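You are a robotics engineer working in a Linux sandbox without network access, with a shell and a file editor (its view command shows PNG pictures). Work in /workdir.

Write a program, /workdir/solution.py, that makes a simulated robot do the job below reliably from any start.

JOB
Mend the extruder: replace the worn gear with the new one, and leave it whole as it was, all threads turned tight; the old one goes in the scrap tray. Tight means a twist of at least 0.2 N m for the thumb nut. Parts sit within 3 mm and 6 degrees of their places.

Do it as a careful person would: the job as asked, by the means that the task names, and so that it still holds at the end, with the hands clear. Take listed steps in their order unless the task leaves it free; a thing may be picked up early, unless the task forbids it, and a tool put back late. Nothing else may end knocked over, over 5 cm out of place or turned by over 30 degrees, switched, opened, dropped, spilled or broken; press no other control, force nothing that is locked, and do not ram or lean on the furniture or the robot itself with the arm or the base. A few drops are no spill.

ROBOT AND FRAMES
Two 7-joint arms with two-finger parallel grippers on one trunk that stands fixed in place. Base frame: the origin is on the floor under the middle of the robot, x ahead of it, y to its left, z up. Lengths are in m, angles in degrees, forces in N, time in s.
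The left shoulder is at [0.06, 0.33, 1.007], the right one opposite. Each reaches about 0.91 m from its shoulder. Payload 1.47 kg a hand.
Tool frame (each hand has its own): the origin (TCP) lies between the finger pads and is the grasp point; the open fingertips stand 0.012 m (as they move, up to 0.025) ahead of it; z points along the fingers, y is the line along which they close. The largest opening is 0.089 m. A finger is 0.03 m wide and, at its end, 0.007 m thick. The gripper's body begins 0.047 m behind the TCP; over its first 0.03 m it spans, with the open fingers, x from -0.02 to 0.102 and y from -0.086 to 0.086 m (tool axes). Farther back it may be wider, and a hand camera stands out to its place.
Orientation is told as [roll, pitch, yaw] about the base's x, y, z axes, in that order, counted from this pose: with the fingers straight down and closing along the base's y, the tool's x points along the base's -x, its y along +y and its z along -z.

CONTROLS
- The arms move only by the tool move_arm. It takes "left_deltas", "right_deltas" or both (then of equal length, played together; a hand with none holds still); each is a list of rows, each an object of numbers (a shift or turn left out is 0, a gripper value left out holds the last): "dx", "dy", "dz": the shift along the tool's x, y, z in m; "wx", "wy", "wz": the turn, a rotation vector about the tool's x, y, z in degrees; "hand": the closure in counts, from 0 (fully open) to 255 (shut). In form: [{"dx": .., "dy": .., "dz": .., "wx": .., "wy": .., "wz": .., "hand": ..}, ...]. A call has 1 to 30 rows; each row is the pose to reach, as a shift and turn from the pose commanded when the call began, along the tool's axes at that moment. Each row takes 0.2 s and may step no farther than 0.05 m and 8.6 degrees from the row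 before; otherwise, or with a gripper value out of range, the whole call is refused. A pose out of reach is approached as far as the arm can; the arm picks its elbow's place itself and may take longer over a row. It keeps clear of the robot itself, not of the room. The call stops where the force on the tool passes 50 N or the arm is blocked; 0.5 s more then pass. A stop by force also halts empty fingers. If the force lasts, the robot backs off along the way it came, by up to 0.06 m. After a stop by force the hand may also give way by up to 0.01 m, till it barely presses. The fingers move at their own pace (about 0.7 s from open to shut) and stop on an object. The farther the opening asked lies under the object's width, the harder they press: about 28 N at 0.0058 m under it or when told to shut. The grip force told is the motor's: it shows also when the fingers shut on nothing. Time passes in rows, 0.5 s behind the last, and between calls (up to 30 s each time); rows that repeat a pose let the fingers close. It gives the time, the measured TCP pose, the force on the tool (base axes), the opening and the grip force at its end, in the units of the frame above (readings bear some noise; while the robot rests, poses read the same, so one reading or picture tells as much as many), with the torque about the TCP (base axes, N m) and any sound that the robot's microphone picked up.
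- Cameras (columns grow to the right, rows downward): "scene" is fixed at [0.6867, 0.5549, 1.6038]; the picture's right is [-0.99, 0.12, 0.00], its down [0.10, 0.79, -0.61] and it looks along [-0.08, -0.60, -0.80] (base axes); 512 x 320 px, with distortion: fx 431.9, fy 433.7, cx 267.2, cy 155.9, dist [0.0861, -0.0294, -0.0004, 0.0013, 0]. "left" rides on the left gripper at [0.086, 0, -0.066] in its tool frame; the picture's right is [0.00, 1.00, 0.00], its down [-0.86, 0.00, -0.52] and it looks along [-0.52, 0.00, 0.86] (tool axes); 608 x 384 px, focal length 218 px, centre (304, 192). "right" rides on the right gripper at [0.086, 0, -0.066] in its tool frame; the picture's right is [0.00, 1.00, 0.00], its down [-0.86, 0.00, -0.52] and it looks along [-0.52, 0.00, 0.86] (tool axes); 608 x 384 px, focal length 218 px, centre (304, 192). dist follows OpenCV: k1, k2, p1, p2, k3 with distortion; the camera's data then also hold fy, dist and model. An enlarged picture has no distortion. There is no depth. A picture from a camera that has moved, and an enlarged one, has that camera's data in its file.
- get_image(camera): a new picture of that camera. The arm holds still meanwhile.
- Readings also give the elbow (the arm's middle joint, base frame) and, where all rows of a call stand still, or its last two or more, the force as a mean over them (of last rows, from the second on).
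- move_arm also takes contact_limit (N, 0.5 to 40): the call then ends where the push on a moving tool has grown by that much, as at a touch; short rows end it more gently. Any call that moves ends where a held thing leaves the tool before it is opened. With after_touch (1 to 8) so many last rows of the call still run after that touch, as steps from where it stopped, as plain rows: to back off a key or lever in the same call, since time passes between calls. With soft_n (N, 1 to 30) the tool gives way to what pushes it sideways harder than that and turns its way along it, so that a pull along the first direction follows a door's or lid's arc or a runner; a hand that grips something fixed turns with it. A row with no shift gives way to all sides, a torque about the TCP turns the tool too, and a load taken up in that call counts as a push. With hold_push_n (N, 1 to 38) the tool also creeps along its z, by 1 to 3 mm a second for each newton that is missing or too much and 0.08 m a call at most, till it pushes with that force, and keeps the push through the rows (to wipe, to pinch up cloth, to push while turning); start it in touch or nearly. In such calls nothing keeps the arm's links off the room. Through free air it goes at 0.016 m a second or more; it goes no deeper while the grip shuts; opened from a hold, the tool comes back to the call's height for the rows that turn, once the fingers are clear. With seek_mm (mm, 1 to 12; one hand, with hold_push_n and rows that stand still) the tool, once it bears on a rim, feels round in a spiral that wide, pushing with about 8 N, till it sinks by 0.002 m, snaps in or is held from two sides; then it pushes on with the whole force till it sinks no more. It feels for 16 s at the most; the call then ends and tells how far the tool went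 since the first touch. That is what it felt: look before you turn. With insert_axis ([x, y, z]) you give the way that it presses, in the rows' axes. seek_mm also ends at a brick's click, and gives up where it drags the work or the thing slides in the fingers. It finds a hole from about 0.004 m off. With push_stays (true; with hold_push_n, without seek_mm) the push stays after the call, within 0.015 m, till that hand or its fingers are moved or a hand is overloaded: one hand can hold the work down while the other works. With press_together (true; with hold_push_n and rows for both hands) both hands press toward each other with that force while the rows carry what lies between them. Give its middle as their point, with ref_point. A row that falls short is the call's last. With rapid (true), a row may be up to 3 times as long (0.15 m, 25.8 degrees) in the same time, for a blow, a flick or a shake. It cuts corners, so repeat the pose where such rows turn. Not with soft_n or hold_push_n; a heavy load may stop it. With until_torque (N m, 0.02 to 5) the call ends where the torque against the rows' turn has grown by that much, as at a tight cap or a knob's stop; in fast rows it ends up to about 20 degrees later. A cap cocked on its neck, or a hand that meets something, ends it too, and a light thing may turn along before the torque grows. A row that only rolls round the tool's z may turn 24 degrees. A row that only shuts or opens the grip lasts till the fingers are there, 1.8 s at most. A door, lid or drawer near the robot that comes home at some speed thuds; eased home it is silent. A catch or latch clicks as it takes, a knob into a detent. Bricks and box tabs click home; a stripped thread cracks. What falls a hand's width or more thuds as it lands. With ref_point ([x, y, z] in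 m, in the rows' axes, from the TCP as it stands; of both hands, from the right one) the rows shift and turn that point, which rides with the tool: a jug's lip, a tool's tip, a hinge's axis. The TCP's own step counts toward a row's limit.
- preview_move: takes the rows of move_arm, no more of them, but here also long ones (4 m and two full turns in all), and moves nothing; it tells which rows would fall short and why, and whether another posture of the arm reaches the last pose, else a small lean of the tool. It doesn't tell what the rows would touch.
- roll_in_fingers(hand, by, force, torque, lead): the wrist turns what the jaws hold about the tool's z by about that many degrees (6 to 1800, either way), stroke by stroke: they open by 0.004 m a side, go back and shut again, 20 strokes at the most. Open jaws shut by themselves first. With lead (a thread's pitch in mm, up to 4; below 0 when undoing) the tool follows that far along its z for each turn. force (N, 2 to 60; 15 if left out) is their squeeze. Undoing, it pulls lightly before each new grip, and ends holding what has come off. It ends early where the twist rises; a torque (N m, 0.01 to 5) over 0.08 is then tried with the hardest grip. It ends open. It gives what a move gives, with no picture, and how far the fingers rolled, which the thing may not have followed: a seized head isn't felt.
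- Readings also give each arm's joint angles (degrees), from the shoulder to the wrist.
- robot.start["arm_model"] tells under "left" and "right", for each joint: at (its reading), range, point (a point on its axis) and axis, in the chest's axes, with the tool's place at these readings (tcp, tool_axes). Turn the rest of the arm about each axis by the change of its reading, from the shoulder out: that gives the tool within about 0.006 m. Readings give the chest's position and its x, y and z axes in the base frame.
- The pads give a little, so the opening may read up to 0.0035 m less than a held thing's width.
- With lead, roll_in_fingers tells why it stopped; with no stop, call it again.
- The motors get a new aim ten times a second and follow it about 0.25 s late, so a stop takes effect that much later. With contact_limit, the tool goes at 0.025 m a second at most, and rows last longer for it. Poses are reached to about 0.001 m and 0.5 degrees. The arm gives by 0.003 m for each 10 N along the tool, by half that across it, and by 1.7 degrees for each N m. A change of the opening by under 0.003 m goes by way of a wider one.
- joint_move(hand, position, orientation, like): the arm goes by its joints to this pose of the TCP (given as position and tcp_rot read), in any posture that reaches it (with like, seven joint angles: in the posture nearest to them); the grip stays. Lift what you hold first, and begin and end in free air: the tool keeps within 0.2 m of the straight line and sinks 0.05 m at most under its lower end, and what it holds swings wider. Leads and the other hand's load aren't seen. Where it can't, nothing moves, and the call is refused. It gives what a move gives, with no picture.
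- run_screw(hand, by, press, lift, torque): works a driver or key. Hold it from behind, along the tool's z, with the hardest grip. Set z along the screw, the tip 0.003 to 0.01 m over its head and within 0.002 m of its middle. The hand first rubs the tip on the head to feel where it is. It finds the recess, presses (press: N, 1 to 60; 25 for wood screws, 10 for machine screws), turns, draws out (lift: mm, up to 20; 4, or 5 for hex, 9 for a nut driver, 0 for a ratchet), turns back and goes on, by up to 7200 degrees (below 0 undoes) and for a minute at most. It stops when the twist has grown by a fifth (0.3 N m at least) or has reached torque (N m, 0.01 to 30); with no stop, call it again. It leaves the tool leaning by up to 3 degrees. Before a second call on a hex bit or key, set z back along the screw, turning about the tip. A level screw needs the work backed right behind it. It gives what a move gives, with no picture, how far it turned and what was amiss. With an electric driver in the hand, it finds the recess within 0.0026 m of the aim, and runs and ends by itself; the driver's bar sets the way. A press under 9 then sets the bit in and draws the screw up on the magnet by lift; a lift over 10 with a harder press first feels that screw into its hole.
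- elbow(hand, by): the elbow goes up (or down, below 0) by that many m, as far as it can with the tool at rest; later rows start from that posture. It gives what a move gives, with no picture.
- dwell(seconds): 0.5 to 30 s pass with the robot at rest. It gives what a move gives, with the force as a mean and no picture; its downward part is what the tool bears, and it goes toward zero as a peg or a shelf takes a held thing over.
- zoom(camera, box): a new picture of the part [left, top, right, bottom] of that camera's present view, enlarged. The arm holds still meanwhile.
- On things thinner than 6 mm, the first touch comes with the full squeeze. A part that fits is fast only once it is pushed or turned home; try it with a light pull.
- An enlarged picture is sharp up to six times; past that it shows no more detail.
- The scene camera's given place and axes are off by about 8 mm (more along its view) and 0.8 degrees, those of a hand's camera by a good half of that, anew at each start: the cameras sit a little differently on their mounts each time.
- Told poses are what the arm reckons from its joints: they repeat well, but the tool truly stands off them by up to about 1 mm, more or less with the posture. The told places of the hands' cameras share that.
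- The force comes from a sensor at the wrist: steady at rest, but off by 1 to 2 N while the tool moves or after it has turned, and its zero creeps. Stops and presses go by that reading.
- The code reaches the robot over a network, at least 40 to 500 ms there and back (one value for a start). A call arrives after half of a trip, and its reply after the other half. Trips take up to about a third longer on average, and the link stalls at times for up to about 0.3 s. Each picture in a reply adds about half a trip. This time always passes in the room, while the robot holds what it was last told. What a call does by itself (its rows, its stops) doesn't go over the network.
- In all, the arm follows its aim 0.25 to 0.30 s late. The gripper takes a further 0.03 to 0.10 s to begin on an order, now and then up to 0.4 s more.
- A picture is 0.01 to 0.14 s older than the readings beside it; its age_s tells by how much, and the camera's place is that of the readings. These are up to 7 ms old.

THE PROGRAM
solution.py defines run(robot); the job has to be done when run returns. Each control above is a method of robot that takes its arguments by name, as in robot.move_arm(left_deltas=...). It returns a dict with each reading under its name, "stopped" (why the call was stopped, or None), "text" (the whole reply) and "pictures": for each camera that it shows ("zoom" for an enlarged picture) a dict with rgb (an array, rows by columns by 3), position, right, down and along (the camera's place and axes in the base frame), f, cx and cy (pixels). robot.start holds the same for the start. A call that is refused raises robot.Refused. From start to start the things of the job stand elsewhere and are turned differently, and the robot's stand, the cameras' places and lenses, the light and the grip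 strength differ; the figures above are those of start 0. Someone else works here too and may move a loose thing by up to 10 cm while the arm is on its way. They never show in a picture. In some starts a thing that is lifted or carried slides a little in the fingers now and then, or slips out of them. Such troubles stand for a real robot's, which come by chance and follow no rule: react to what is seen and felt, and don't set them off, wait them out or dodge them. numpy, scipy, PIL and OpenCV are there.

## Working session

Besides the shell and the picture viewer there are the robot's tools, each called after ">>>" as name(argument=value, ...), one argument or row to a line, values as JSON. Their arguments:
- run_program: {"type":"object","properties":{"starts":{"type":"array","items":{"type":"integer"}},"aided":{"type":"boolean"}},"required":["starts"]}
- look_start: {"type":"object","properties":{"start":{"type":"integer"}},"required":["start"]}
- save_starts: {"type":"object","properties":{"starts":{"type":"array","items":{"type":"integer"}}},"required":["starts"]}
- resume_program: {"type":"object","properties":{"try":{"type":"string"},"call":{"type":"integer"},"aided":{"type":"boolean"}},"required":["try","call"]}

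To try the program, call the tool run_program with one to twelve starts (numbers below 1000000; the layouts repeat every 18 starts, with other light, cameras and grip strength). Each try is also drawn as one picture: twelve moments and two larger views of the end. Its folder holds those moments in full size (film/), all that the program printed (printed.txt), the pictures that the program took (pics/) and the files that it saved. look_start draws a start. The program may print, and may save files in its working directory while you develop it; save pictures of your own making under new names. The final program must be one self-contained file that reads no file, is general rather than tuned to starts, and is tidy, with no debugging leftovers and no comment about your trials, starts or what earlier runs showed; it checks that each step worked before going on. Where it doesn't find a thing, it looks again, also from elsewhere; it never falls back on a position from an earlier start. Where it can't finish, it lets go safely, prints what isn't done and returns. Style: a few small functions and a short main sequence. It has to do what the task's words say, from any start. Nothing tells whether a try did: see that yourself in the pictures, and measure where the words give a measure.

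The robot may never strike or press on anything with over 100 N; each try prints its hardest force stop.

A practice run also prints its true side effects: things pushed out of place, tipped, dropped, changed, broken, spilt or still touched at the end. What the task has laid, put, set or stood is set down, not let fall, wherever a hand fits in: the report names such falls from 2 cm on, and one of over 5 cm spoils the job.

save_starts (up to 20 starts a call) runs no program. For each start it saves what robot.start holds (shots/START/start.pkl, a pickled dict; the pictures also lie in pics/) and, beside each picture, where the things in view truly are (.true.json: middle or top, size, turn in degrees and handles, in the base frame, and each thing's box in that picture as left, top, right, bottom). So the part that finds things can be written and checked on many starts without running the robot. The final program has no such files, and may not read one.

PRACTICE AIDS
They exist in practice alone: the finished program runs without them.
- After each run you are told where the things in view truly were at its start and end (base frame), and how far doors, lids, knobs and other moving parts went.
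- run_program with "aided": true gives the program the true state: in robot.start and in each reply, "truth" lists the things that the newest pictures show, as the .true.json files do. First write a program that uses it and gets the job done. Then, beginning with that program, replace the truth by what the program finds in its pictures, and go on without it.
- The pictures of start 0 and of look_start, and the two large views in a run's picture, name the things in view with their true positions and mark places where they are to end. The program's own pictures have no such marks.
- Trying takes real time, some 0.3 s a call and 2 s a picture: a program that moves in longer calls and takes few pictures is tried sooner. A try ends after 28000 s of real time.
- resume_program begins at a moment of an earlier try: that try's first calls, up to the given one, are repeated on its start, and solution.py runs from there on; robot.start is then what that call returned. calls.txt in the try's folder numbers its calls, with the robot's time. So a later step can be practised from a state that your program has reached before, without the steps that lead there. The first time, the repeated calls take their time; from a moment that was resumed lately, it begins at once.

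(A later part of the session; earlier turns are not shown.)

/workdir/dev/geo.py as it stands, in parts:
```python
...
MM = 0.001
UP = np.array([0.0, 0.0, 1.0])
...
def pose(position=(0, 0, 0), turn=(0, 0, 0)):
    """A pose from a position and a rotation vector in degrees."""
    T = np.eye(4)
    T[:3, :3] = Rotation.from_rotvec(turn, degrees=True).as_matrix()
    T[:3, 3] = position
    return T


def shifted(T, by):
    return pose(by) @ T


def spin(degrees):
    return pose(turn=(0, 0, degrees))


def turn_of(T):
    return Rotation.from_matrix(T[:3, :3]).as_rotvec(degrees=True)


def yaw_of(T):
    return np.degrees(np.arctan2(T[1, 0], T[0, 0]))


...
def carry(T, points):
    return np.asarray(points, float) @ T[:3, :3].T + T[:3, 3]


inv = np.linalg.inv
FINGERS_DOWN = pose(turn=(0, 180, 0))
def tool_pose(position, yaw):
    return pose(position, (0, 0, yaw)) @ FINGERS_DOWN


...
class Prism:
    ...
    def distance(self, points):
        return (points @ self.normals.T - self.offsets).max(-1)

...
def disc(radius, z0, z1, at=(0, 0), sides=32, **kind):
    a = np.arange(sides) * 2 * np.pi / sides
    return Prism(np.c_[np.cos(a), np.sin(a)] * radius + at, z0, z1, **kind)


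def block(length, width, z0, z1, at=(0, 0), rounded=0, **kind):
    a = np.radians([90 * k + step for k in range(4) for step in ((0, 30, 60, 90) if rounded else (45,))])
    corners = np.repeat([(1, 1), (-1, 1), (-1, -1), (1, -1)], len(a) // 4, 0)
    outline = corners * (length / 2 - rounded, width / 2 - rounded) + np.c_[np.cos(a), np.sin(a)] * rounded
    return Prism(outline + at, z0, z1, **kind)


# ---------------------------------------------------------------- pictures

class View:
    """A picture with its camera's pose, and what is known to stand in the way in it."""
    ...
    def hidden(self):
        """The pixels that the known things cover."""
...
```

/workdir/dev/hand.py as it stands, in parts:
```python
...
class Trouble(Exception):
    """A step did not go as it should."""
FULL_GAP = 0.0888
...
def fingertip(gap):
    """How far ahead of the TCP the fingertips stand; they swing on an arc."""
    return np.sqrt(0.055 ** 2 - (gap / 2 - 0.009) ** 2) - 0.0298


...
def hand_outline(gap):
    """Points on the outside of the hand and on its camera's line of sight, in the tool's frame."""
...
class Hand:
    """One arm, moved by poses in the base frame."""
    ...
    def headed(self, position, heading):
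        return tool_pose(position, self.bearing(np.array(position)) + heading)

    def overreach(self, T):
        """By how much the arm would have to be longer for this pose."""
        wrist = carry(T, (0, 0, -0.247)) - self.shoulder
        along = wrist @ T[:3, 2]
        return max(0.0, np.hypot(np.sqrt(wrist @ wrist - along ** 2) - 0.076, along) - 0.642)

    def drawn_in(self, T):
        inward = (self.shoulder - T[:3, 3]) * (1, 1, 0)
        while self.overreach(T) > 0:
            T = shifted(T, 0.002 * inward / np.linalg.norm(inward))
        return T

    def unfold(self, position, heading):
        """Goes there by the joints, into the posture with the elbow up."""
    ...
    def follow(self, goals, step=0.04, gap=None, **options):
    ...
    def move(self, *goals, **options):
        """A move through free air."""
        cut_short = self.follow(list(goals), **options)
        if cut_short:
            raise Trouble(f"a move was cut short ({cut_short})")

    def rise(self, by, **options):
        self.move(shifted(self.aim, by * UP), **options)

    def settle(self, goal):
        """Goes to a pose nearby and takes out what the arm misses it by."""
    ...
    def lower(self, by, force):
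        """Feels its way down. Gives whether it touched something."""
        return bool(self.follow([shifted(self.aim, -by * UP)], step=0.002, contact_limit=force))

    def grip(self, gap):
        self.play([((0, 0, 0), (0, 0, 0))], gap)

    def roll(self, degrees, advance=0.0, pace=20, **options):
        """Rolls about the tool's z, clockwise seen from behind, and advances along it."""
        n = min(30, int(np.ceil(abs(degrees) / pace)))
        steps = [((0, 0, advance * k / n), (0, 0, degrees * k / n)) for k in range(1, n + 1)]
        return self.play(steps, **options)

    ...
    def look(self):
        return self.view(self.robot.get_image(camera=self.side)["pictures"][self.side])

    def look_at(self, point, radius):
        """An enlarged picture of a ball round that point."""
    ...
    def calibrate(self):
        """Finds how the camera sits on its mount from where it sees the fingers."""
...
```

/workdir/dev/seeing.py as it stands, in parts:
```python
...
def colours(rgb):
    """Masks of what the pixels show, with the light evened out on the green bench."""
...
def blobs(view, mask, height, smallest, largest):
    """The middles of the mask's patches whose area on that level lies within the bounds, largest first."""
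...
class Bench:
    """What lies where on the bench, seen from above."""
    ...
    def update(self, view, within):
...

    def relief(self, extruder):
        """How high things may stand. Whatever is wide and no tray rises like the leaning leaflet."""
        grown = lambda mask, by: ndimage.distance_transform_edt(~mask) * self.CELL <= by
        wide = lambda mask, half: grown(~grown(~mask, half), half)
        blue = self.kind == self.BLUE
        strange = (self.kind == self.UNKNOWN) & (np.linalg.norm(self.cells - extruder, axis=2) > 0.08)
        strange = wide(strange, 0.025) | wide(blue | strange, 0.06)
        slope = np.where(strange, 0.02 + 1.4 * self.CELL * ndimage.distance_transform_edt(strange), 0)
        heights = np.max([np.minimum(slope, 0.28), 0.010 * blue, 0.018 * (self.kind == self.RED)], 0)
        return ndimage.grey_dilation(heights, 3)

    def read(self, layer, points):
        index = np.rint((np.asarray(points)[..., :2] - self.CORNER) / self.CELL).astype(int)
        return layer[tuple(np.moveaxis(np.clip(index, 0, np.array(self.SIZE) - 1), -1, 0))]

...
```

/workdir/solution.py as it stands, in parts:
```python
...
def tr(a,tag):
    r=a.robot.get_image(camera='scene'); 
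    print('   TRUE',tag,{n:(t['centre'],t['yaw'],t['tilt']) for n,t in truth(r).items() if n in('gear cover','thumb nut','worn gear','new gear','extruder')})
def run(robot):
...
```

View /workdir/s1.png

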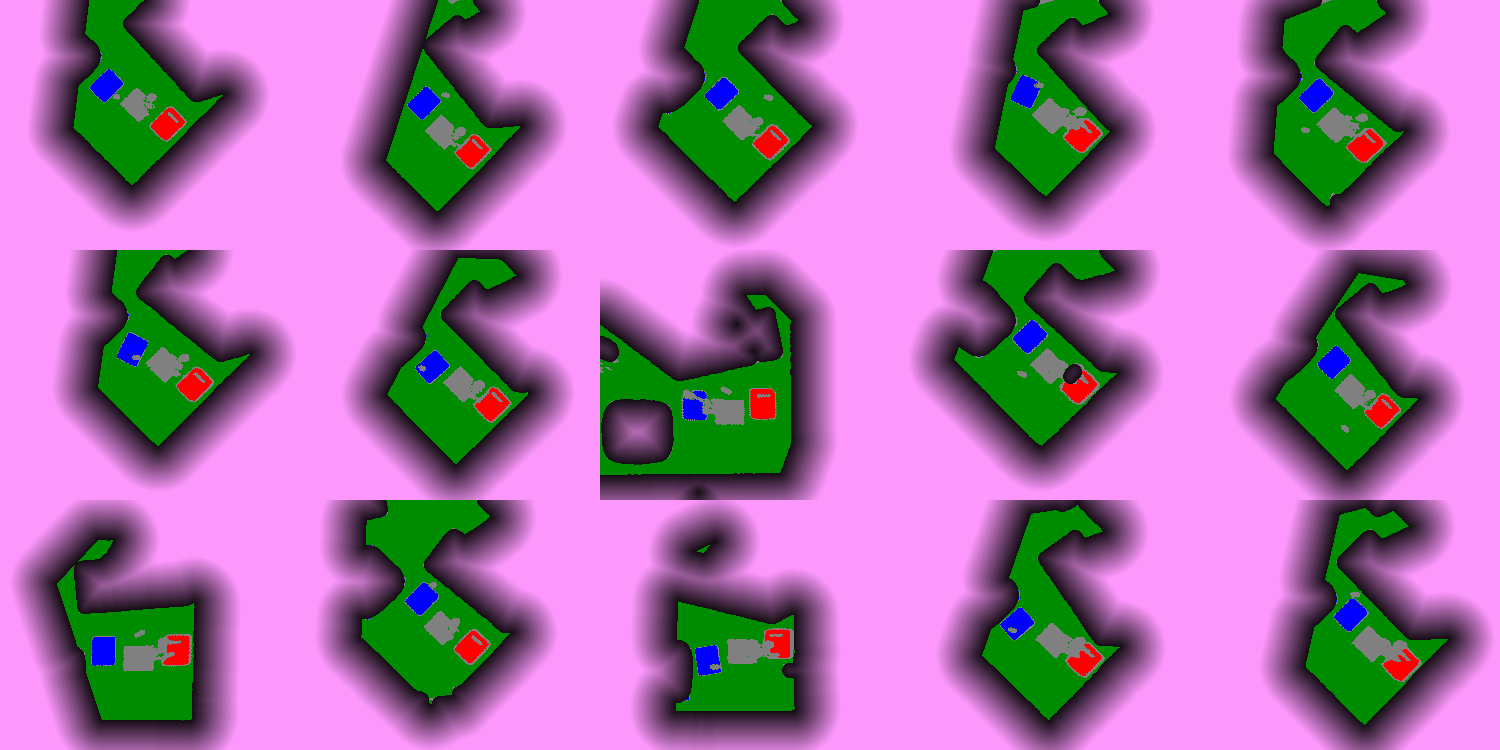

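```bash
cd /workdir/dev; cat > head.py <<'E'
"""Mends the extruder: nut off, cover off, worn gear to the scrap tray, new gear on, cover on, nut tight.

One arm does the work. Things are spotted by colour and then measured by laying their edges on
enlarged pictures of the hand's camera, anew before every grasp and every fitting.
"""
E
cat > job.py <<'E'


# ---------------------------------------------------------------- the things

STUD, DOWEL, IDLER = (-24, 17), (24, -17), (18.6, 2)
PLATE_HEIGHT = 0.060
EXTRUDER = [block(110, 100, -60, -48, rounded=1.5), block(42, 42, -48, -5.5, rounded=5, blank=True),
            block(67.8, 51.9, -5.5, 0, rounded=1.5), disc(2.4, 0, 15),
            disc(5.9, 0, 22, STUD), disc(2.8, 22, 33.5, STUD),
            disc(6, 0, 22, DOWEL), disc(3.1, 22, 26.6, DOWEL), disc(1.6, 29.9, 30, DOWEL),
            disc(6.3, 0, 8.2, IDLER), disc(2.7, 8.2, 8.21, IDLER),
            block(8, 11, 0, 7.5, (11, 20.9)), block(8, 11, 0, 7.5, (11, -20.9))]
NUT = [disc(13, -2, 7, sides=12), disc(7, -7, -2), disc(3.3, 7, 7.01), disc(3.3, -7.01, -7)]
COVER = [block(68, 52, -4, 4, clear=True), disc(3.5, -4, 4, STUD, clear=True), disc(3.5, -4, 4, DOWEL, clear=True)]
GEAR = [disc(9, 0, 9.4), disc(8.4, 9.4, 10), disc(10, -10, 0), disc(2.75, 10, 10.01), disc(2.75, -10.01, -10)]

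USUAL_BENCH_HEIGHT = 0.74
PITCH = 0.001
TIGHT = 0.32


class Thing:
    """period: the turn after which it looks the same (0: round). at: where it was last seen."""

    def __init__(self, name, shape, colour, radius, period):
        self.name, self.shape, self.colour, self.radius, self.period = name, shape, colour, radius, period
        self.at = None

    def turns(self, within=180):
        half = min(self.period / 2, within)
        return [spin(a) for a in np.arange(-half, half + 1, 5)]


class Part(Thing):
    """Measures in mm. bite: how far the fingers go down its side. seat: its middle on the extruder.
    entry: how far over its seat it is clear of the pins."""

    def __init__(self, name, shape, colour, radius, period, width, height, bite, seat, entry, grip_yaws):
        super().__init__(name, shape, colour, radius * MM, period)
        self.width, self.height, self.bite, self.entry = width * MM, height * MM, bite * MM, entry * MM
        self.seat, self.grip_yaws = pose(np.array(seat) * MM), grip_yaws
        self.opening = self.width + 0.014


def gear(name, colour):
    return Part(name, GEAR, colour, 13, 0, 18, 20, 9, (0, 0, 10), 18, range(0, 360, 10))


# ---------------------------------------------------------------- seeing them

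class Cell:
    """The bench, the things on it, and the hand that works there."""

    def __init__(self, robot):
        self.robot, self.bench = robot, Bench(USUAL_BENCH_HEIGHT)
        self.extruder = Thing("extruder", EXTRUDER, "dark", 0.05, 360)
        self.nut = Part("thumb nut", NUT, "brass", 15, 30, 25.1, 14, 11, (*STUD, 37), 6, range(15, 360, 30))
        self.cover = Part("cover", COVER, "tinted", 40, 180, 52, 8, 7, (0, 0, 26), 14, (0, 180))
        self.worn_gear, self.new_gear = gear("worn gear", "dark"), gear("new gear", "brass")
        self.parts = [self.nut, self.cover, self.worn_gear, self.new_gear]
        self.hand = self.held = self.in_hand = None
        self.middle = None

    def known(self, tool, but=None):
        """The shapes and poses of the things whose place is known."""
        if self.held:
            self.held.at = tool @ self.in_hand
        return [(t.shape, t.at) for t in self.parts + [self.extruder] if t.at is not None and t is not but]

    def seat(self, part):
        return self.extruder.at @ part.seat

    def dark_base(self, view):
        """The middle of the dark patch that has most of the bench and its trays round it."""
        a = np.radians(np.arange(0, 360, 10))
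        ring = 0.09 * np.c_[np.cos(a), np.sin(a), 0 * a]
        bare = lambda p: np.mean(self.bench.read(self.bench.kind, p + ring) != Bench.UNKNOWN)
        patches = blobs(view, colours(view.rgb)["dark"] & ~view.hidden(), self.bench.height + 0.012, 0.006, 0.025)
        return max((p for p in patches if bare(p) > 0.5), key=bare, default=None)

    def chart(self):
        view = self.hand.look()
        view.in_the_way += self.known(view.tool)
        self.bench.update(view, within=0.5)
        return view

    def overviews(self):
        """Wide pictures of the bench from one side after the other."""
        for heading in (40, 320, 130, 230, 180):
            heading = heading if self.hand.mirror > 0 else 360 - heading
            above = np.r_[self.middle[:2], self.bench.height + 0.25]
            self.travel(self.hand.drawn_in(self.hand.headed(above, heading)), None if self.held else FULL_GAP)
            yield self.chart()

    def measure(self, thing, guess, reach, depth, turns, freedom):
        view = self.hand.look_at(guess[:3, 3], thing.radius + reach)
        view.in_the_way += self.known(view.tool, but=thing)
        T, share = locate(view, thing.shape, guess, reach, depth, freedom, turns)
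        return T if share > (0.45 if thing is self.extruder else 0.6) else None

    def sight(self, thing, reach=0.008):
        """Measures a thing that stands near where it was last seen. Gives whether it is there."""
        firm = thing is self.extruder
        thing.at = self.measure(thing, thing.at, reach, 0 if firm else 0.006,
                                thing.turns(30 if thing is self.nut else 10),
                                (2, 2, 0 if firm else 2, 0, 0, 2 * bool(thing.period)))
        return thing.at is not None

    def sight_held(self):
        """Measures how the part lies in the fingers, where it may slide and tip."""
        part = self.held
        pivot = inv(self.in_hand)[:3, 1]
        view = self.hand.look_at(carry(self.hand.at, self.in_hand[:3, 3]), part.radius + 0.006)
        T, share = locate(view, part.shape, view.tool @ self.in_hand, 0.005, 0.008,
                          (2, 2, 2, 1.5, 1.5, 1.5 * bool(part.period)),
                          [pose(turn=pivot * a) for a in range(-15, 16, 5)])
        if share < 0.55:
            raise Trouble(f"the {part.name} is not to be seen in the fingers")
        self.in_hand = inv(view.tool) @ T

    def find_extruder(self):
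        self.extruder.at = None
        for view in self.overviews():
            base = self.dark_base(view)
            if base is not None:
                guess = pose(np.r_[base[:2], self.bench.height + PLATE_HEIGHT])
                self.extruder.at = self.measure(self.extruder, guess, 0.02, 0.015, self.extruder.turns(),
                                                (2, 2, 2, 0, 0, 2))
            if self.extruder.at is not None:
                self.middle = self.extruder.at[:3, 3]
                return
        raise Trouble("the extruder is nowhere to be seen")

    def find(self, part):
        """Looks all over the bench for a part."""
        part.at = None
        level = self.bench.height + part.height
        for view in self.overviews():
            relief = self.bench.relief(self.middle[:2])
            view.in_the_way = [(shape, T) for shape, T in view.in_the_way if shape not in (EXTRUDER, COVER)]
            area = (part.width + 0.004) ** 2
            patches = blobs(view, colours(view.rgb)[part.colour] & ~view.hidden(), level, 0.15 * area, 4 * area)
            patches = [p for p in patches if self.bench.read(relief, p) < 0.04]
            for patch in sorted(patches, key=lambda p: np.linalg.norm(p - self.middle))[:4]:
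                part.at = self.measure(part, pose(patch - part.height / 2 * UP), 0.012, 0.015, part.turns(),
                                       (2, 2, 3, 0, 0, 2 * bool(part.period)))
                if part.at is not None:
                    return
        raise Trouble(f"the {part.name} is nowhere to be seen")

    def find_tray(self):
        """The middle of the scrap tray."""
        for view in self.overviews():
            red = ndimage.binary_closing(colours(view.rgb)["red"], iterations=2)
            for middle in blobs(view, red, self.bench.height + 0.015, 0.007, 0.012):
                return middle
        raise Trouble("the scrap tray is nowhere to be seen")

    # ------------------------------------------------------------ choosing ways

    def best(self, tools, gap, but=None, heading=None):
        """Of these poses of the tool, the one that is in reach, keeps clear of things and needs least turning."""
        hand, relief = self.hand, self.bench.relief(self.middle[:2])
        heading = hand.heading(hand.aim) if heading is None else heading
        points = np.array([carry(T, hand_outline(gap)) for T in tools])
        sunk = np.maximum(self.bench.read(relief, points) + self.bench.height - points[..., 2], 0)
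        for shape, T in self.known(hand.at, but):
            for prism in shape:
                sunk += np.maximum(0.005 - prism.distance(carry(inv(T), points)), 0)
        cost = [s.sum() / MM + 10 * hand.overreach(T) / MM + 5 * max(0, abs(hand.heading(T) - 180) - 155)
                + 0.01 * abs(hand.heading(T) - heading) + 0.3 * lean_of(T @ FINGERS_DOWN)
                for s, T in zip(sunk, tools)]
        return tools[int(np.argmin(cost))]

    def travel(self, goal, gap=None):
        """Up, over everything, and down to the goal."""
        hand = self.hand
        height = max(self.bench.height + 0.165, goal[2, 3])
        over = [hand.drawn_in(shifted(T, max(0, height - T[2, 3]) * UP)) for T in (hand.aim, goal)]
        hand.move(over[0])
        hand.move(over[1], goal, gap=gap)

    def free_spots(self, part):
        """Places of bare bench for a part, the handiest first."""
        self.chart()
        bench, room = self.bench, self.bench.room()
        away = lambda p: np.linalg.norm(bench.cells - p[:2], axis=2)
        room = np.minimum(room, away(self.middle) - 0.07)
        for other in self.parts:
            if other is not part and other.at is not None:
                room = np.minimum(room, away(other.at[:3, 3]) - other.radius)
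        reach = away(self.hand.shoulder)
        cost = away(self.middle) + 5 * np.maximum(part.radius + 0.035 - room, 0)
        cost[(room < part.radius + 0.01) | (reach > 0.67) | (reach < 0.3)] = np.inf
        if np.isinf(cost.min()):
            raise Trouble(f"there is no room for the {part.name}")
        return bench.cells[np.unravel_index(cost.argmin(), cost.shape)]


def lean_of(T):
    return np.degrees(np.arccos(min(1.0, T[2, 2])))


# ---------------------------------------------------------------- handling parts

def grasps(part, leans=(0,)):
    """Poses of the tool that grip a standing part from above, with the fingers clear of what it stands on."""
    found = []
    for lean in leans:
        tips = max(part.height / 2 - part.bite, 0.015 * abs(np.sin(np.radians(lean))) + MM - part.height / 2)
        back = pose(turn=(0, lean, 0)) @ pose((0, 0, -fingertip(part.width)))
        found += [part.at @ tool_pose((0, 0, tips), yaw) @ back for yaw in part.grip_yaws]
    return found


def approach(cell, part, heading=None):
    """Brings the open fingers down round a part, after a look at it from just above."""
    hand, leans = cell.hand, (0, -10, 10, -20, 20, -30, 30)
    for _ in range(4):
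        if part.at is None:
            cell.find(part)
        grasp = cell.best(grasps(part, leans), part.opening, part, heading)
        cell.travel(hand.drawn_in(shifted(grasp, 0.04 * UP)), part.opening)
        if cell.sight(part):
            break
    else:
        raise Trouble(f"the {part.name} can't be seen from close by")
    grasp = cell.best(grasps(part, leans), part.opening, part)
    hand.settle(shifted(grasp, (part.bite + 0.005) * UP))
    if hand.lower(part.bite + 0.005, 5):
        raise Trouble(f"the fingers met something at the {part.name}")


def close_on(cell, part):
    cell.hand.grip(0)
    if abs(cell.hand.gap - part.width + MM) > 3 * MM:
        cell.hand.grip(part.opening)
        raise Trouble(f"the fingers did not close on the {part.name}")


def lift(cell, part):
    """Lifts the gripped part, clear of its pins if it is on them."""
    cell.held, cell.in_hand = part, inv(cell.hand.at) @ part.at
    if cell.hand.follow([shifted(cell.hand.aim, (part.entry + 0.004) * UP)], step=0.003, contact_limit=5):
        raise Trouble(f"the {part.name} did not come away")
    cell.sight_held()


def take(cell, part):
    if cell.held is not part:
        approach(cell, part)
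        close_on(cell, part)
        lift(cell, part)


def let_go(cell):
    part, hand = cell.held, cell.hand
    at = hand.at @ cell.in_hand
    part.at, cell.held = pose(at[:3, 3], (0, 0, yaw_of(at))), None
    hand.grip(part.opening)
    hand.rise(0.03, step=0.015)


def set_down(cell, spot, floor):
    """Stands the held part on a spot, feeling for the floor there."""
    part, hand = cell.held, cell.hand
    stand = np.r_[spot[:2], floor + part.height / 2]
    placings = lambda: [pose(stand, (0, 0, a)) @ inv(cell.in_hand) for a in range(0, 360, 15)]
    cell.travel(shifted(cell.best(placings(), part.opening, part), 0.03 * UP))
    cell.sight_held()
    hand.move(shifted(cell.best(placings(), part.opening, part), 0.006 * UP), step=0.015)
    if not hand.lower(0.012, 3) or (hand.at @ cell.in_hand)[2, 3] - stand[2] > 0.004:
        raise Trouble(f"the {part.name} did not come to stand on the bench")
    let_go(cell)


def lay_aside(cell, part):
    take(cell, part)
    cell.hand.move(cell.hand.drawn_in(shifted(cell.hand.aim, (cell.bench.height + 0.18 - cell.hand.aim[2, 3]) * UP)))
    set_down(cell, cell.free_spots(part), cell.bench.height)
    if not cell.sight(part):
        raise Trouble(f"the {part.name} is not where it was set down")


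def line_up(cell, part, heading=None):
    """Holds the part upright just over its pins. Gives the tool's pose for the part on its seat."""
    hand = cell.hand
    take(cell, part)
    if lean_of(cell.in_hand @ FINGERS_DOWN) > 6 or abs(cell.in_hand[0, 3]) > 0.006:
        lay_aside(cell, part)
        take(cell, part)
    turns = (0, 180) if part is cell.cover else range(0, 360, 5)
    seatings = lambda: [cell.seat(part) @ spin(a) @ inv(cell.in_hand) for a in turns]
    goal = cell.best(seatings(), part.opening, part, heading)
    cell.travel(hand.drawn_in(shifted(goal, (part.entry + 0.018) * UP)))
    for _ in range(4):
        if not cell.sight(cell.extruder):
            cell.find_extruder()
            raise Trouble("the extruder has been moved")
        cell.sight_held()
        goal = min(seatings(), key=lambda T: np.linalg.norm(turn_of(inv(T) @ hand.aim)))
        over = shifted(goal, (part.entry + 0.004) * UP)
        miss = hand.at @ cell.in_hand[:, 3] - over @ cell.in_hand[:, 3]
        if np.linalg.norm(miss[:2]) < 0.5 * MM and abs(miss[2]) < 2 * MM:
            break
        hand.settle(over)
    return goal


def check_seated(cell, part):
    part.at = cell.seat(part) if part.at is None else part.at
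    if not (cell.sight(cell.extruder) and cell.sight(part)):
        raise Trouble(f"the {part.name} is not to be seen on the extruder")
    off = part.at[:3, 3] - cell.seat(part)[:3, 3]
    if np.linalg.norm(off) > 2.5 * MM:
        raise Trouble(f"the {part.name} is {np.linalg.norm(off) / MM:.1f} mm off its seat")


def fit(cell, part):
    """Slides the gear or the cover down onto its seat."""
    hand = cell.hand
    goal = line_up(cell, part)
    hand.lower(hand.at[2, 3] - goal[2, 3] + 0.003, 6)
    cell.sight_held()
    if (hand.at @ cell.in_hand)[2, 3] - cell.seat(part)[2, 3] > 1.5 * MM:
        raise Trouble(f"the {part.name} did not go down onto its seat")
    let_go(cell)
    check_seated(cell, part)


# ---------------------------------------------------------------- the thumb nut

STROKE = 270
PRESS = 0.004


def regrip_nut(cell, heading):
    """Turns the open fingers back round the nut and grips it on two flats. Gives its height over the seat."""
    hand, nut = cell.hand, cell.nut
    hand.grip(nut.opening)
    hand.roll(hand.heading(hand.aim) - heading)
    if not cell.sight(nut, 0.005):
        raise Trouble("the thumb nut is not on its stud")
    hand.settle(min(grasps(nut), key=lambda T: abs(hand.heading(T) - heading)))
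    close_on(cell, nut)
    return nut.at[2, 3] - cell.seat(nut)[2, 3]


def turn_nut(cell, degrees, **options):
    cut_short = cell.hand.roll(degrees, PITCH * degrees / 360, **options)
    cell.nut.at = shifted(cell.nut.at, -PITCH * degrees / 360 * UP)
    return cut_short


def on_thread(cell):
    """A light pull tells whether the thread holds the nut."""
    hand, start = cell.hand, cell.hand.aim
    holds = hand.follow([shifted(start, 0.003 * UP)], step=0.0005, contact_limit=3)
    if holds:
        hand.move(start)
    return bool(holds)


def undo_nut(cell):
    hand, nut = cell.hand, cell.nut
    approach(cell, nut, heading=45)
    for _ in range(14):
        height = regrip_nut(cell, 45)
        if height < 0.5 * MM:
            hand.rise(-PRESS)
            turn_nut(cell, -60, pace=6)
            hand.rise(PRESS)
            turn_nut(cell, 60 - STROKE)
        else:
            turn_nut(cell, -STROKE)
        if height > nut.entry - 2 * MM and not on_thread(cell):
            nut.at = shifted(nut.at, 0.003 * UP) @ spin(STROKE)
            return lift(cell, nut)
    raise Trouble("the thumb nut does not come off")


def start_nut(cell):
    """Sets the nut on the stud and turns it about its own axis, pressing lightly, till the thread has it."""
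    hand, nut = cell.hand, cell.nut
    line_up(cell, nut, heading=325)
    if not hand.lower(0.012, 3):
        raise Trouble("the thumb nut did not meet the stud")
    hand.rise(-0.0015)
    axis = pose((hand.aim @ cell.in_hand)[:3, 3])
    angles = np.arange(7.5, hand.heading(hand.aim) - 30, 7.5)
    hand.follow([axis @ pose((0, 0, -PITCH * a / 360), (0, 0, -a)) @ inv(axis) @ hand.aim for a in angles])
    hand.rise(0.0015)
    if not on_thread(cell):
        raise Trouble("the thread did not take the thumb nut")
    at = hand.at @ cell.in_hand
    nut.at, cell.held = pose(at[:3, 3], (0, 0, yaw_of(at))), None


def tighten_nut(cell):
    hand = cell.hand
    for _ in range(14):
        height = regrip_nut(cell, 315)
        if height > 1.2 * MM:
            turn_nut(cell, STROKE, until_torque=0.2)
            continue
        hand.rise(-PRESS)
        for _ in range(STROKE // 90):
            if turn_nut(cell, 90, pace=3, until_torque=TIGHT):
                hand.grip(cell.nut.opening)
                hand.rise(0.035, step=0.015)
                return check_seated(cell, cell.nut)
        hand.rise(PRESS)
    raise Trouble("the thumb nut does not get tight")


# ---------------------------------------------------------------- the job

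def choose_hand(cell):
    """Takes the arm with the shorter reach to the work, and swings the other one aside."""
    robot = cell.robot
    view = View(robot.start["pictures"]["scene"])
    cell.bench.update(view, within=3)
    cell.middle = cell.dark_base(view)
    if cell.middle is None:
        raise Trouble("the extruder is nowhere to be seen")
    masks, relief = colours(view.rgb), cell.bench.relief(cell.middle[:2])
    level = cell.bench.height + 0.015
    places = [(cell.middle, 0.58)] + [(p, 0.63) for p in blobs(view, masks["red"], level, 0.004, 0.02)]
    places += [(p, 0.68) for p in blobs(view, masks["brass"], level, 0.0001, 0.0007) if cell.bench.read(relief, p) < 0.04]
    strain = lambda hand: max(np.linalg.norm((p - hand.shoulder)[:2]) - easy for p, easy in places)
    cell.hand, idle = sorted((Hand(robot, "left"), Hand(robot, "right")), key=strain)
    idle.unfold(idle.shoulder + (0.28, 0.08 * idle.mirror, 0.05), 180 - 130 * idle.mirror)
    toward = (cell.middle - cell.hand.shoulder) * (1, 1, 0)
    cell.hand.unfold(cell.hand.shoulder + 0.42 * toward / np.linalg.norm(toward), 180 - 140 * cell.hand.mirror)


def survey(cell):
    hand = cell.hand
    hand.grip(0.04)
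    if not hand.calibrate():
        raise Trouble("the camera does not see the fingers")
    cell.find_extruder()
    for part in (cell.nut, cell.cover, cell.worn_gear):
        part.at = cell.seat(part)
    cell.find(cell.new_gear)
    approach(cell, cell.nut, heading=45)
    if not cell.sight(cell.nut):
        raise Trouble("the thumb nut is not on its stud")
    error = cell.nut.at[2, 3] - cell.seat(cell.nut)[2, 3]
    cell.extruder.at = shifted(cell.extruder.at, error * UP)
    cell.bench.height = cell.extruder.at[2, 3] - PLATE_HEIGHT


def take_off(cell, part):
    if cell.sight(cell.extruder):
        part.at = cell.seat(part)
    take(cell, part)


def scrap(cell):
    take_off(cell, cell.worn_gear)
    set_down(cell, cell.find_tray(), cell.bench.height + 0.004)
    cell.sight(cell.worn_gear)


def run(robot):
    cell = Cell(robot)
    choose_hand(cell)
    survey(cell)
    undo_nut(cell)
    lay_aside(cell, cell.nut)
    lay_aside(cell, cell.cover)
    take(cell, cell.worn_gear)
    set_down(cell, cell.find_tray(), cell.bench.height + 0.004)
    cell.sight(cell.worn_gear)
    fit(cell, cell.new_gear)
    fit(cell, cell.cover)
    start_nut(cell)
    tighten_nut(cell)
    cell.hand.move(cell.hand.drawn_in(shifted(cell.hand.aim, 0.1 * UP)))
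E
cat > dbg.py <<'E'


# ================================================================ logging (development only)
import time as _time, traceback as _tb, pickle as _pickle
np.set_printoptions(precision=1, suppress=True, linewidth=200)
_S = {"n": 0, "truth": {}, "side": "left", "t": 0, "at": None, "fits": []}
_NAMES = {id(NUT): "nut", id(COVER): "cover", id(GEAR): "gear", id(EXTRUDER): "extruder"}


class _Logged:
    def __init__(self, robot):
        self._r, self.start, self.Refused = robot, robot.start, robot.Refused

    def __getattr__(self, name):
        def call(**kw):
            r = getattr(self._r, name)(**kw)
            _S["n"] += 1
            for t in r.get("truth", []) or []:
                if "centre" in t: _S["truth"][t["name"]] = (t["centre"], t["yaw"], t["tilt"])
            side = kw.get("hand") or ("left" if "left_deltas" in kw else "right" if "right_deltas" in kw else _S["side"])
            if name in ("zoom", "get_image"):
                if _S.get(name) is None: _S[name] = 1; print("KEYS", name, list(r))
                return r
            _S["side"], _S["t"] = side, r["time"]
            g = lambda k: r[side + "_" + k]
            rows = kw.get(side + "_deltas", [{}]); last = rows[-1]
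            opts = {k: v for k, v in kw.items() if "deltas" not in k and k not in ("like", "hand", "position", "orientation")}
            who = "<".join(f.name for f in _tb.extract_stack()[-2:-8:-1] if f.name not in ("play", "follow", "move", "<lambda>", "run", "_run", "wrapped"))
            print(f"  #{_S['n']} t{r['time']:.0f} {who[:34]} n{len(rows)} h{rows[0].get('hand','')} {opts or ''} p{np.array(g('position'))*1000} r{g('tcp_rot')} F{g('contact_force')} Mz{g('moment')[2]} gap{g('finger_gap')*1000:.1f}"
                  + (f" STOP {r['stopped'][:130]}" if r["stopped"] else "")
                  + "".join(" !" + l[:150] for l in r["text"].split("\n") if "reach" in l or "sound" in l.lower() or "heard" in l or "microphone" in l))
            return r
        return call


_locate = locate
def locate(view, shape, T, reach, depth, freedom, turns=(np.eye(4),)):
    t0 = _time.process_time()
    R, share = _locate(view, shape, T, reach, depth, freedom, turns)
    name = _NAMES.get(id(shape), "fingers")
    who = "<".join(f.name for f in _tb.extract_stack()[-2:-6:-1] if f.name not in ("measure", "wrapped"))
    key = {"nut": ["thumb nut"], "cover": ["gear cover"], "gear": ["new gear", "worn gear"], "extruder": ["extruder"]}.get(name, [])
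    true = [_S["truth"][k] for k in key if k in _S["truth"]]
    true = min(true, key=lambda t: np.linalg.norm(np.array(t[0]) - R[:3, 3])) if true else None
    H = inv(view.tool) @ R
    txt = f"FIT #{_S['n']} {name} {who} share {share:.2f} at {R[:3,3]*1000} yaw {yaw_of(R):.1f} lean {lean_of(R):.1f} moved {(R-T)[:3,3]*1000} intool {H[:3,3]*1000}"
    print(txt, f"true {true}" if true else "", f"cpu {_time.process_time()-t0:.1f} camtool-reading {(view.tool-_S['at'])[:3,3]*1000}")
    _S["fits"].append(dict(n=_S["n"], name=name, who=who, camera=view.camera, tool=view.tool, at=_S["at"], f=view.f, centre=view.centre, guess=T, R=R, share=share, reach=reach, depth=depth,
                           freedom=freedom, turns=turns, gap=_S["gap"], true=true, others=[(_NAMES.get(id(s), "fingers"), P) for s, P in view.in_the_way],
                           png=cv2.imencode(".png", view.rgb)[1].tobytes()))
    return R, share


_read = Hand.read
def _logged_read(self, reply):
    _read(self, reply); _S["at"], _S["gap"] = self.at, float(self.gap)
Hand.read = _logged_read

_init = Trouble.__init__
def _trouble(self, *a):
    _init(self, *a); print("TROUBLE", *a, _S["truth"])
Trouble.__init__ = _trouble

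_run = run
def run(robot):
    try:
        _run(_Logged(robot))
    except Exception:
        _tb.print_exc(file=__import__("sys").stdout)
    finally:
        _pickle.dump(_S["fits"], open("fits.pkl", "wb"))
        print("END t", _S["t"], "calls", _S["n"])
E
cat > build.sh <<'E'
#!/bin/bash
cd /workdir/dev; cat head.py geo.py seeing.py hand.py job.py "$@" > ../solution.py; python3 -c "import ast;ast.parse(open('/workdir/solution.py').read())" && wc -l ../solution.py
E
chmod +x build.sh; ./build.sh dbg.py
cat > x1.py <<'E'
def run(robot):
    cell = Cell(robot)
    choose_hand(cell)
    survey(cell)
    hand=cell.hand
    for h in (45,135,225,315):
        hand.roll(hand.heading(hand.aim)-h); cell.sight(cell.nut); hand.read(robot.dwell(seconds=1)); print('rest',hand.at[:3,3]*1000); cell.sight(cell.nut)
    c=hand.correction
    for g in (0.04,FULL_GAP):
        hand.rise(0.03); hand.grip(g); hand.calibrate(); print('corr',hand.correction[:3,3]*1000,turn_of(hand.correction)*100)
    print('corr0',c[:3,3]*1000,turn_of(c)*100)
E
./build.sh x1.py dbg.py
```

```text
1043 ../solution.py
1054 ../solution.py
```

>>> run_program(
  starts=[0,5],
  aided=true,
)

```text
start 0: the program ran to its end; ended at 60 s after 41 calls; force stops 0; side effects: none; picture: runs/006_start0/film.png
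truly, at the start (base frame, m): new gear middle [0.71, 0.143, 0.75], turned 166.0 degrees; gear cover middle [0.677, 0.058, 0.826], turned -135.0 degrees; thumb nut middle [0.706, 0.063, 0.837], turned -135.0 degrees; worn gear middle [0.677, 0.058, 0.81], turned -135.0 degrees; scrap tray top [0.603, -0.059, 0.744], turned -135.0 degrees; scrap tray middle [0.603, -0.059, 0.749], turned -135.0 degrees
truly, at the end (base frame, m): new gear middle [0.71, 0.143, 0.75], turned 166.0 degrees; gear cover middle [0.677, 0.058, 0.826], turned -135.0 degrees; thumb nut middle [0.706, 0.063, 0.837], turned -135.0 degrees; worn gear middle [0.677, 0.058, 0.81], turned -135.0 degrees; scrap tray top [0.603, -0.059, 0.744], turned -135.0 degrees; extruder middle [0.677, 0.058, 0.788], turned -135.0 degrees; spares tray middle [0.753, 0.179, 0.745], turned -135.0 degrees; scrap tray middle [0.603, -0.059, 0.749], turned -135.0 degrees; extruder leaflet middle [0.909, -0.097, 0.873], turned -137.0 degrees; folded blue t-shirt middle [0.858, 0.345, 0.771], turned -134.0 degrees; folded blue t-shirt middle [0.867, 0.342, 0.75], turned -136.0 degrees
n share 1.00 at [707.1  62.1 836.3] yaw -135.0 lean 0.0 moved [ 0. -0. -0.] intool [-0.3  1.  20.4] true ([0.706, 0.063, 0.837], -135.0, 0) cpu 0.5 camtool-reading [ 0.9 -0.3 -0.4]
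  #28 t46 roll<<module><_run_code n5 h  p[707.3  62.3 856.9] r[0.2, 0.2, -157.7] F[0.3, -0.2, 0.6] Mz0.04 gap38.3
FIT #29 nut sight<run<run share 1.00 at [707.1  62.5 836.1] yaw -135.2 lean 0.0 moved [ 0.   0.4 -0.1] intool [-1.3  0.1 20.2] true ([0.706, 0.063, 0.837], -135.0, 0) cpu 0.6 camtool-reading [ 0.9  0.8 -0.6]
  #30 t48 <module><_run_code<_run_module_as_ n1 h {'seconds': 1} p[706.9  62.5 857. ] r[0.2, 0.1, -157.7] F[0.4, -0.1, 0.6] Mz0.04 gap38.3
rest [706.9  62.5 857. ]
FIT #31 nut sight<run<run share 0.99 at [707.2  62.5 836.1] yaw -135.2 lean 0.0 moved [ 0.   0.  -0.1] intool [-0.9 -0.1 20.3] true ([0.706, 0.063, 0.837], -135.0, 0) cpu 0.6 camtool-reading [ 1.1  0.3 -0.6]
  #32 t51 roll<<module><_run_code n5 h  p[707.6  62.6 857.7] r[0.1, 0.0, -67.5] F[-0.3, -0.1, 0.3] Mz0.01 gap38.3
FIT #33 nut sight<run<run share 0.98 at [706.9  62.5 836. ] yaw -135.4 lean 0.0 moved [-0.2  0.  -0.1] intool [-0.2 -1.4 21. ] true ([0.706, 0.063, 0.837], -135.0, 0) cpu 0.6 camtool-reading [ 0.5  0.6 -0.7]
  #34 t54 <module><_run_code<_run_module_as_ n1 h {'seconds': 1} p[707.4  62.6 857.6] r[0.1, 0.0, -67.8] F[-0.5, -0.2, 0.7] Mz0.01 gap38.3
rest [707.4  62.6 857.6]
FIT #35 nut sight<run<run share 0.98 at [706.9  62.5 835.9] yaw -135.4 lean 0.0 moved [ 0. -0. -0.] intool [-0.2 -1.2 21.1] true ([0.706, 0.063, 0.837], -135.0, 0) cpu 0.6 camtool-reading [ 0.6  0.5 -0.6]
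  #36 t55 rise n1 h  p[707.   63.  887.4] r[0.1, 0.0, -67.8] F[-0.2, -0.3, 0.2] Mz0.01 gap38.3
  #37 t56 grip<<module><_run_code n1 h140  p[707.   62.9 887.6] r[0.1, 0.0, -67.8] F[-0.1, 0.0, 0.2] Mz0.01 gap42.2
FIT #38 fingers calibrate<run<run<<module> share 0.93 at [705.2  63.1 884.9] yaw 112.4 lean 89.8 moved [-2.4 -0.2 -2.1] intool [ 0.7 -2.3  2. ]  cpu 0.4 camtool-reading [ 0.7  0.4 -0.7]
corr [ 2.3  2.7 -1.8] [57.6 17.4 36.2]
  #39 t58 rise n1 h  p[707.3  62.5 917.2] r[0.1, -0.1, -67.8] F[0.0, -0.1, 0.9] Mz0.01 gap40.3
  #40 t59 grip<<module><_run_code n1 h0  p[707.2  62.6 916.7] r[0.1, 0.0, -67.8] F[0.1, -0.1, -0.1] Mz0.01 gap88.4
FIT #41 fingers calibrate<run<run<<module> share 0.91 at [705.1  62.6 914.3] yaw 112.5 lean 89.9 moved [-2.5 -0.3 -1.9] intool [ 0.7 -2.4  1.9]  cpu 0.3 camtool-reading [ 0.3  0.3 -0.4]
corr [ 2.6  1.1 -1.1] [-26.6   1.4  38.3]
corr0 [ 2.2  2.4 -1.9] [44.7 19.5 34.2]
END t 59.3 calls 41

start 5: the program ran to its end; ended at 81 s after 44 calls; force stops 0; side effects: none; picture: runs/006_start5/film.png
truly, at the start (base frame, m): new gear middle [0.671, 0.066, 0.754], turned 93.0 degrees; gear cover middle [0.642, -0.048, 0.826], turned -135.0 degrees; thumb nut middle [0.671, -0.043, 0.837], turned -135.0 degrees; worn gear middle [0.642, -0.048, 0.81], turned -135.0 degrees; scrap tray top [0.568, -0.165, 0.744], turned -135.0 degrees; scrap tray middle [0.568, -0.165, 0.749], turned -135.0 degrees; extruder middle [0.642, -0.048, 0.788], turned -135.0 degrees
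truly, at the end (base frame, m): new gear middle [0.671, 0.066, 0.754], turned 93.0 degrees; gear cover middle [0.642, -0.048, 0.826], turned -135.0 degrees; thumb nut middle [0.671, -0.043, 0.837], turned -135.0 degrees; worn gear middle [0.642, -0.048, 0.81], turned -135.0 degrees; scrap tray top [0.568, -0.165, 0.744], turned -135.0 degrees; extruder middle [0.642, -0.048, 0.788], turned -135.0 degrees; spares tray middle [0.701, 0.074, 0.745], turned -116.0 degrees; scrap tray middle [0.568, -0.165, 0.749], turned -135.0 degrees; extruder leaflet middle [0.864, -0.164, 0.873], turned -129.0 degrees; folded blue t-shirt middle [0.822, 0.239, 0.771], turned -134.0 degrees; folded blue t-shirt middle [0.832, 0.236, 0.75], turned -136.0 degrees
<run<run share 1.00 at [670.8 -43.8 836.8] yaw -134.6 lean 0.0 moved [0.  0.  0.1] intool [-0.8 -0.2 21.4] true ([0.671, -0.043, 0.837], -135.0, 0) cpu 0.6 camtool-reading [-0.3 -0.2  0.3]
  #31 t60 roll<<module><_run_code n5 h  p[671.2 -43.6 857.8] r[0.2, 0.1, -109.7] F[-0.1, 0.2, 0.6] Mz0.0 gap39.2
FIT #32 nut sight<run<run share 0.94 at [670.3 -43.3 836.6] yaw -134.5 lean 0.0 moved [-0.5  0.5 -0.2] intool [ 0.6 -0.7 21.7] true ([0.671, -0.043, 0.837], -135.0, 0) cpu 0.5 camtool-reading [-0.5 -0.6  0.5]
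  #33 t64 <module><_run_code<_run_module_as_ n1 h {'seconds': 1} p[671.1 -44.2 857.8] r[0.3, 0.0, -109.9] F[0.2, 0.2, 0.7] Mz0.0 gap39.2
rest [671.1 -44.2 857.8]
FIT #34 nut sight<run<run share 0.94 at [670.3 -43.3 836.6] yaw -134.7 lean 0.0 moved [ 0.  0. -0.] intool [ 0.7 -0.8 21.6] true ([0.671, -0.043, 0.837], -135.0, 0) cpu 0.8 camtool-reading [-0.4 -0.   0.4]
  #35 t67 roll<<module><_run_code n5 h  p[671.2 -43.6 858.2] r[0.1, -0.4, -19.7] F[1.3, 1.4, 3.5] Mz0.0 gap39.2
FIT #36 nut sight<run<run share 0.98 at [670.  -43.4 836.1] yaw -134.3 lean 0.0 moved [-0.3 -0.  -0.5] intool [ 0.9  0.6 22.1] true ([0.671, -0.043, 0.837], -135.0, 0) cpu 0.5 camtool-reading [-0.7 -0.7 -0.1]
  #37 t70 <module><_run_code<_run_module_as_ n1 h {'seconds': 1} p[671.3 -44.1 857.9] r[0.1, -0.3, -20.0] F[1.3, 1.4, 3.4] Mz0.01 gap39.2
rest [671.3 -44.1 857.9]
FIT #38 nut sight<run<run share 0.98 at [670.  -43.3 836.1] yaw -134.3 lean 0.0 moved [-0.   0.   0.1] intool [ 0.9  0.6 22. ] true ([0.671, -0.043, 0.837], -135.0, 0) cpu 0.8 camtool-reading [-0.8 -0.1  0.2]
  #39 t73 rise n1 h  p[670.9 -44.2 887.9] r[0.2, -0.4, -19.9] F[1.4, 1.3, 3.7] Mz0.01 gap39.2
  #40 t74 grip<<module><_run_code n1 h140  p[670.9 -44.3 887.4] r[0.1, -0.3, -19.9] F[1.3, 1.5, 3.3] Mz0.01 gap39.2
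FIT #41 fingers calibrate<run<run<<module> share 0.89 at [667.9 -42.8 885.6] yaw 160.3 lean 90.2 moved [-2.   1.8 -2.3] intool [2.5 1.  2.3]  cpu 0.5 camtool-reading [-1.  -0.2  0.5]
corr [-0.6  3.7 -0.9] [ 22.5 -16.9  14. ]
  #42 t78 rise n1 h  p[670.9 -44.6 915.7] r[0.1, -0.3, -19.9] F[1.3, 1.3, 3.3] Mz0.01 gap39.2
  #43 t80 grip<<module><_run_code n1 h0  p[671.2 -43.8 918.4] r[0.1, -0.4, -19.9] F[1.4, 1.2, 3.2] Mz0.01 gap88.4
FIT #44 fingers calibrate<run<run<<module> share 0.91 at [668.2 -42.  916.5] yaw 160.0 lean 90.1 moved [-2.2  1.9 -1.8] intool [2.7 1.  1.8]  cpu 0.4 camtool-reading [-0.8 -0.1 -0.1]
corr [-1.2  2.8 -0. ] [-26.6   6.1  -0.2]
corr0 [-0.9  3.5 -1.4] [16.6 -4.3 -0.8]
END t 79.9 calls 44
```

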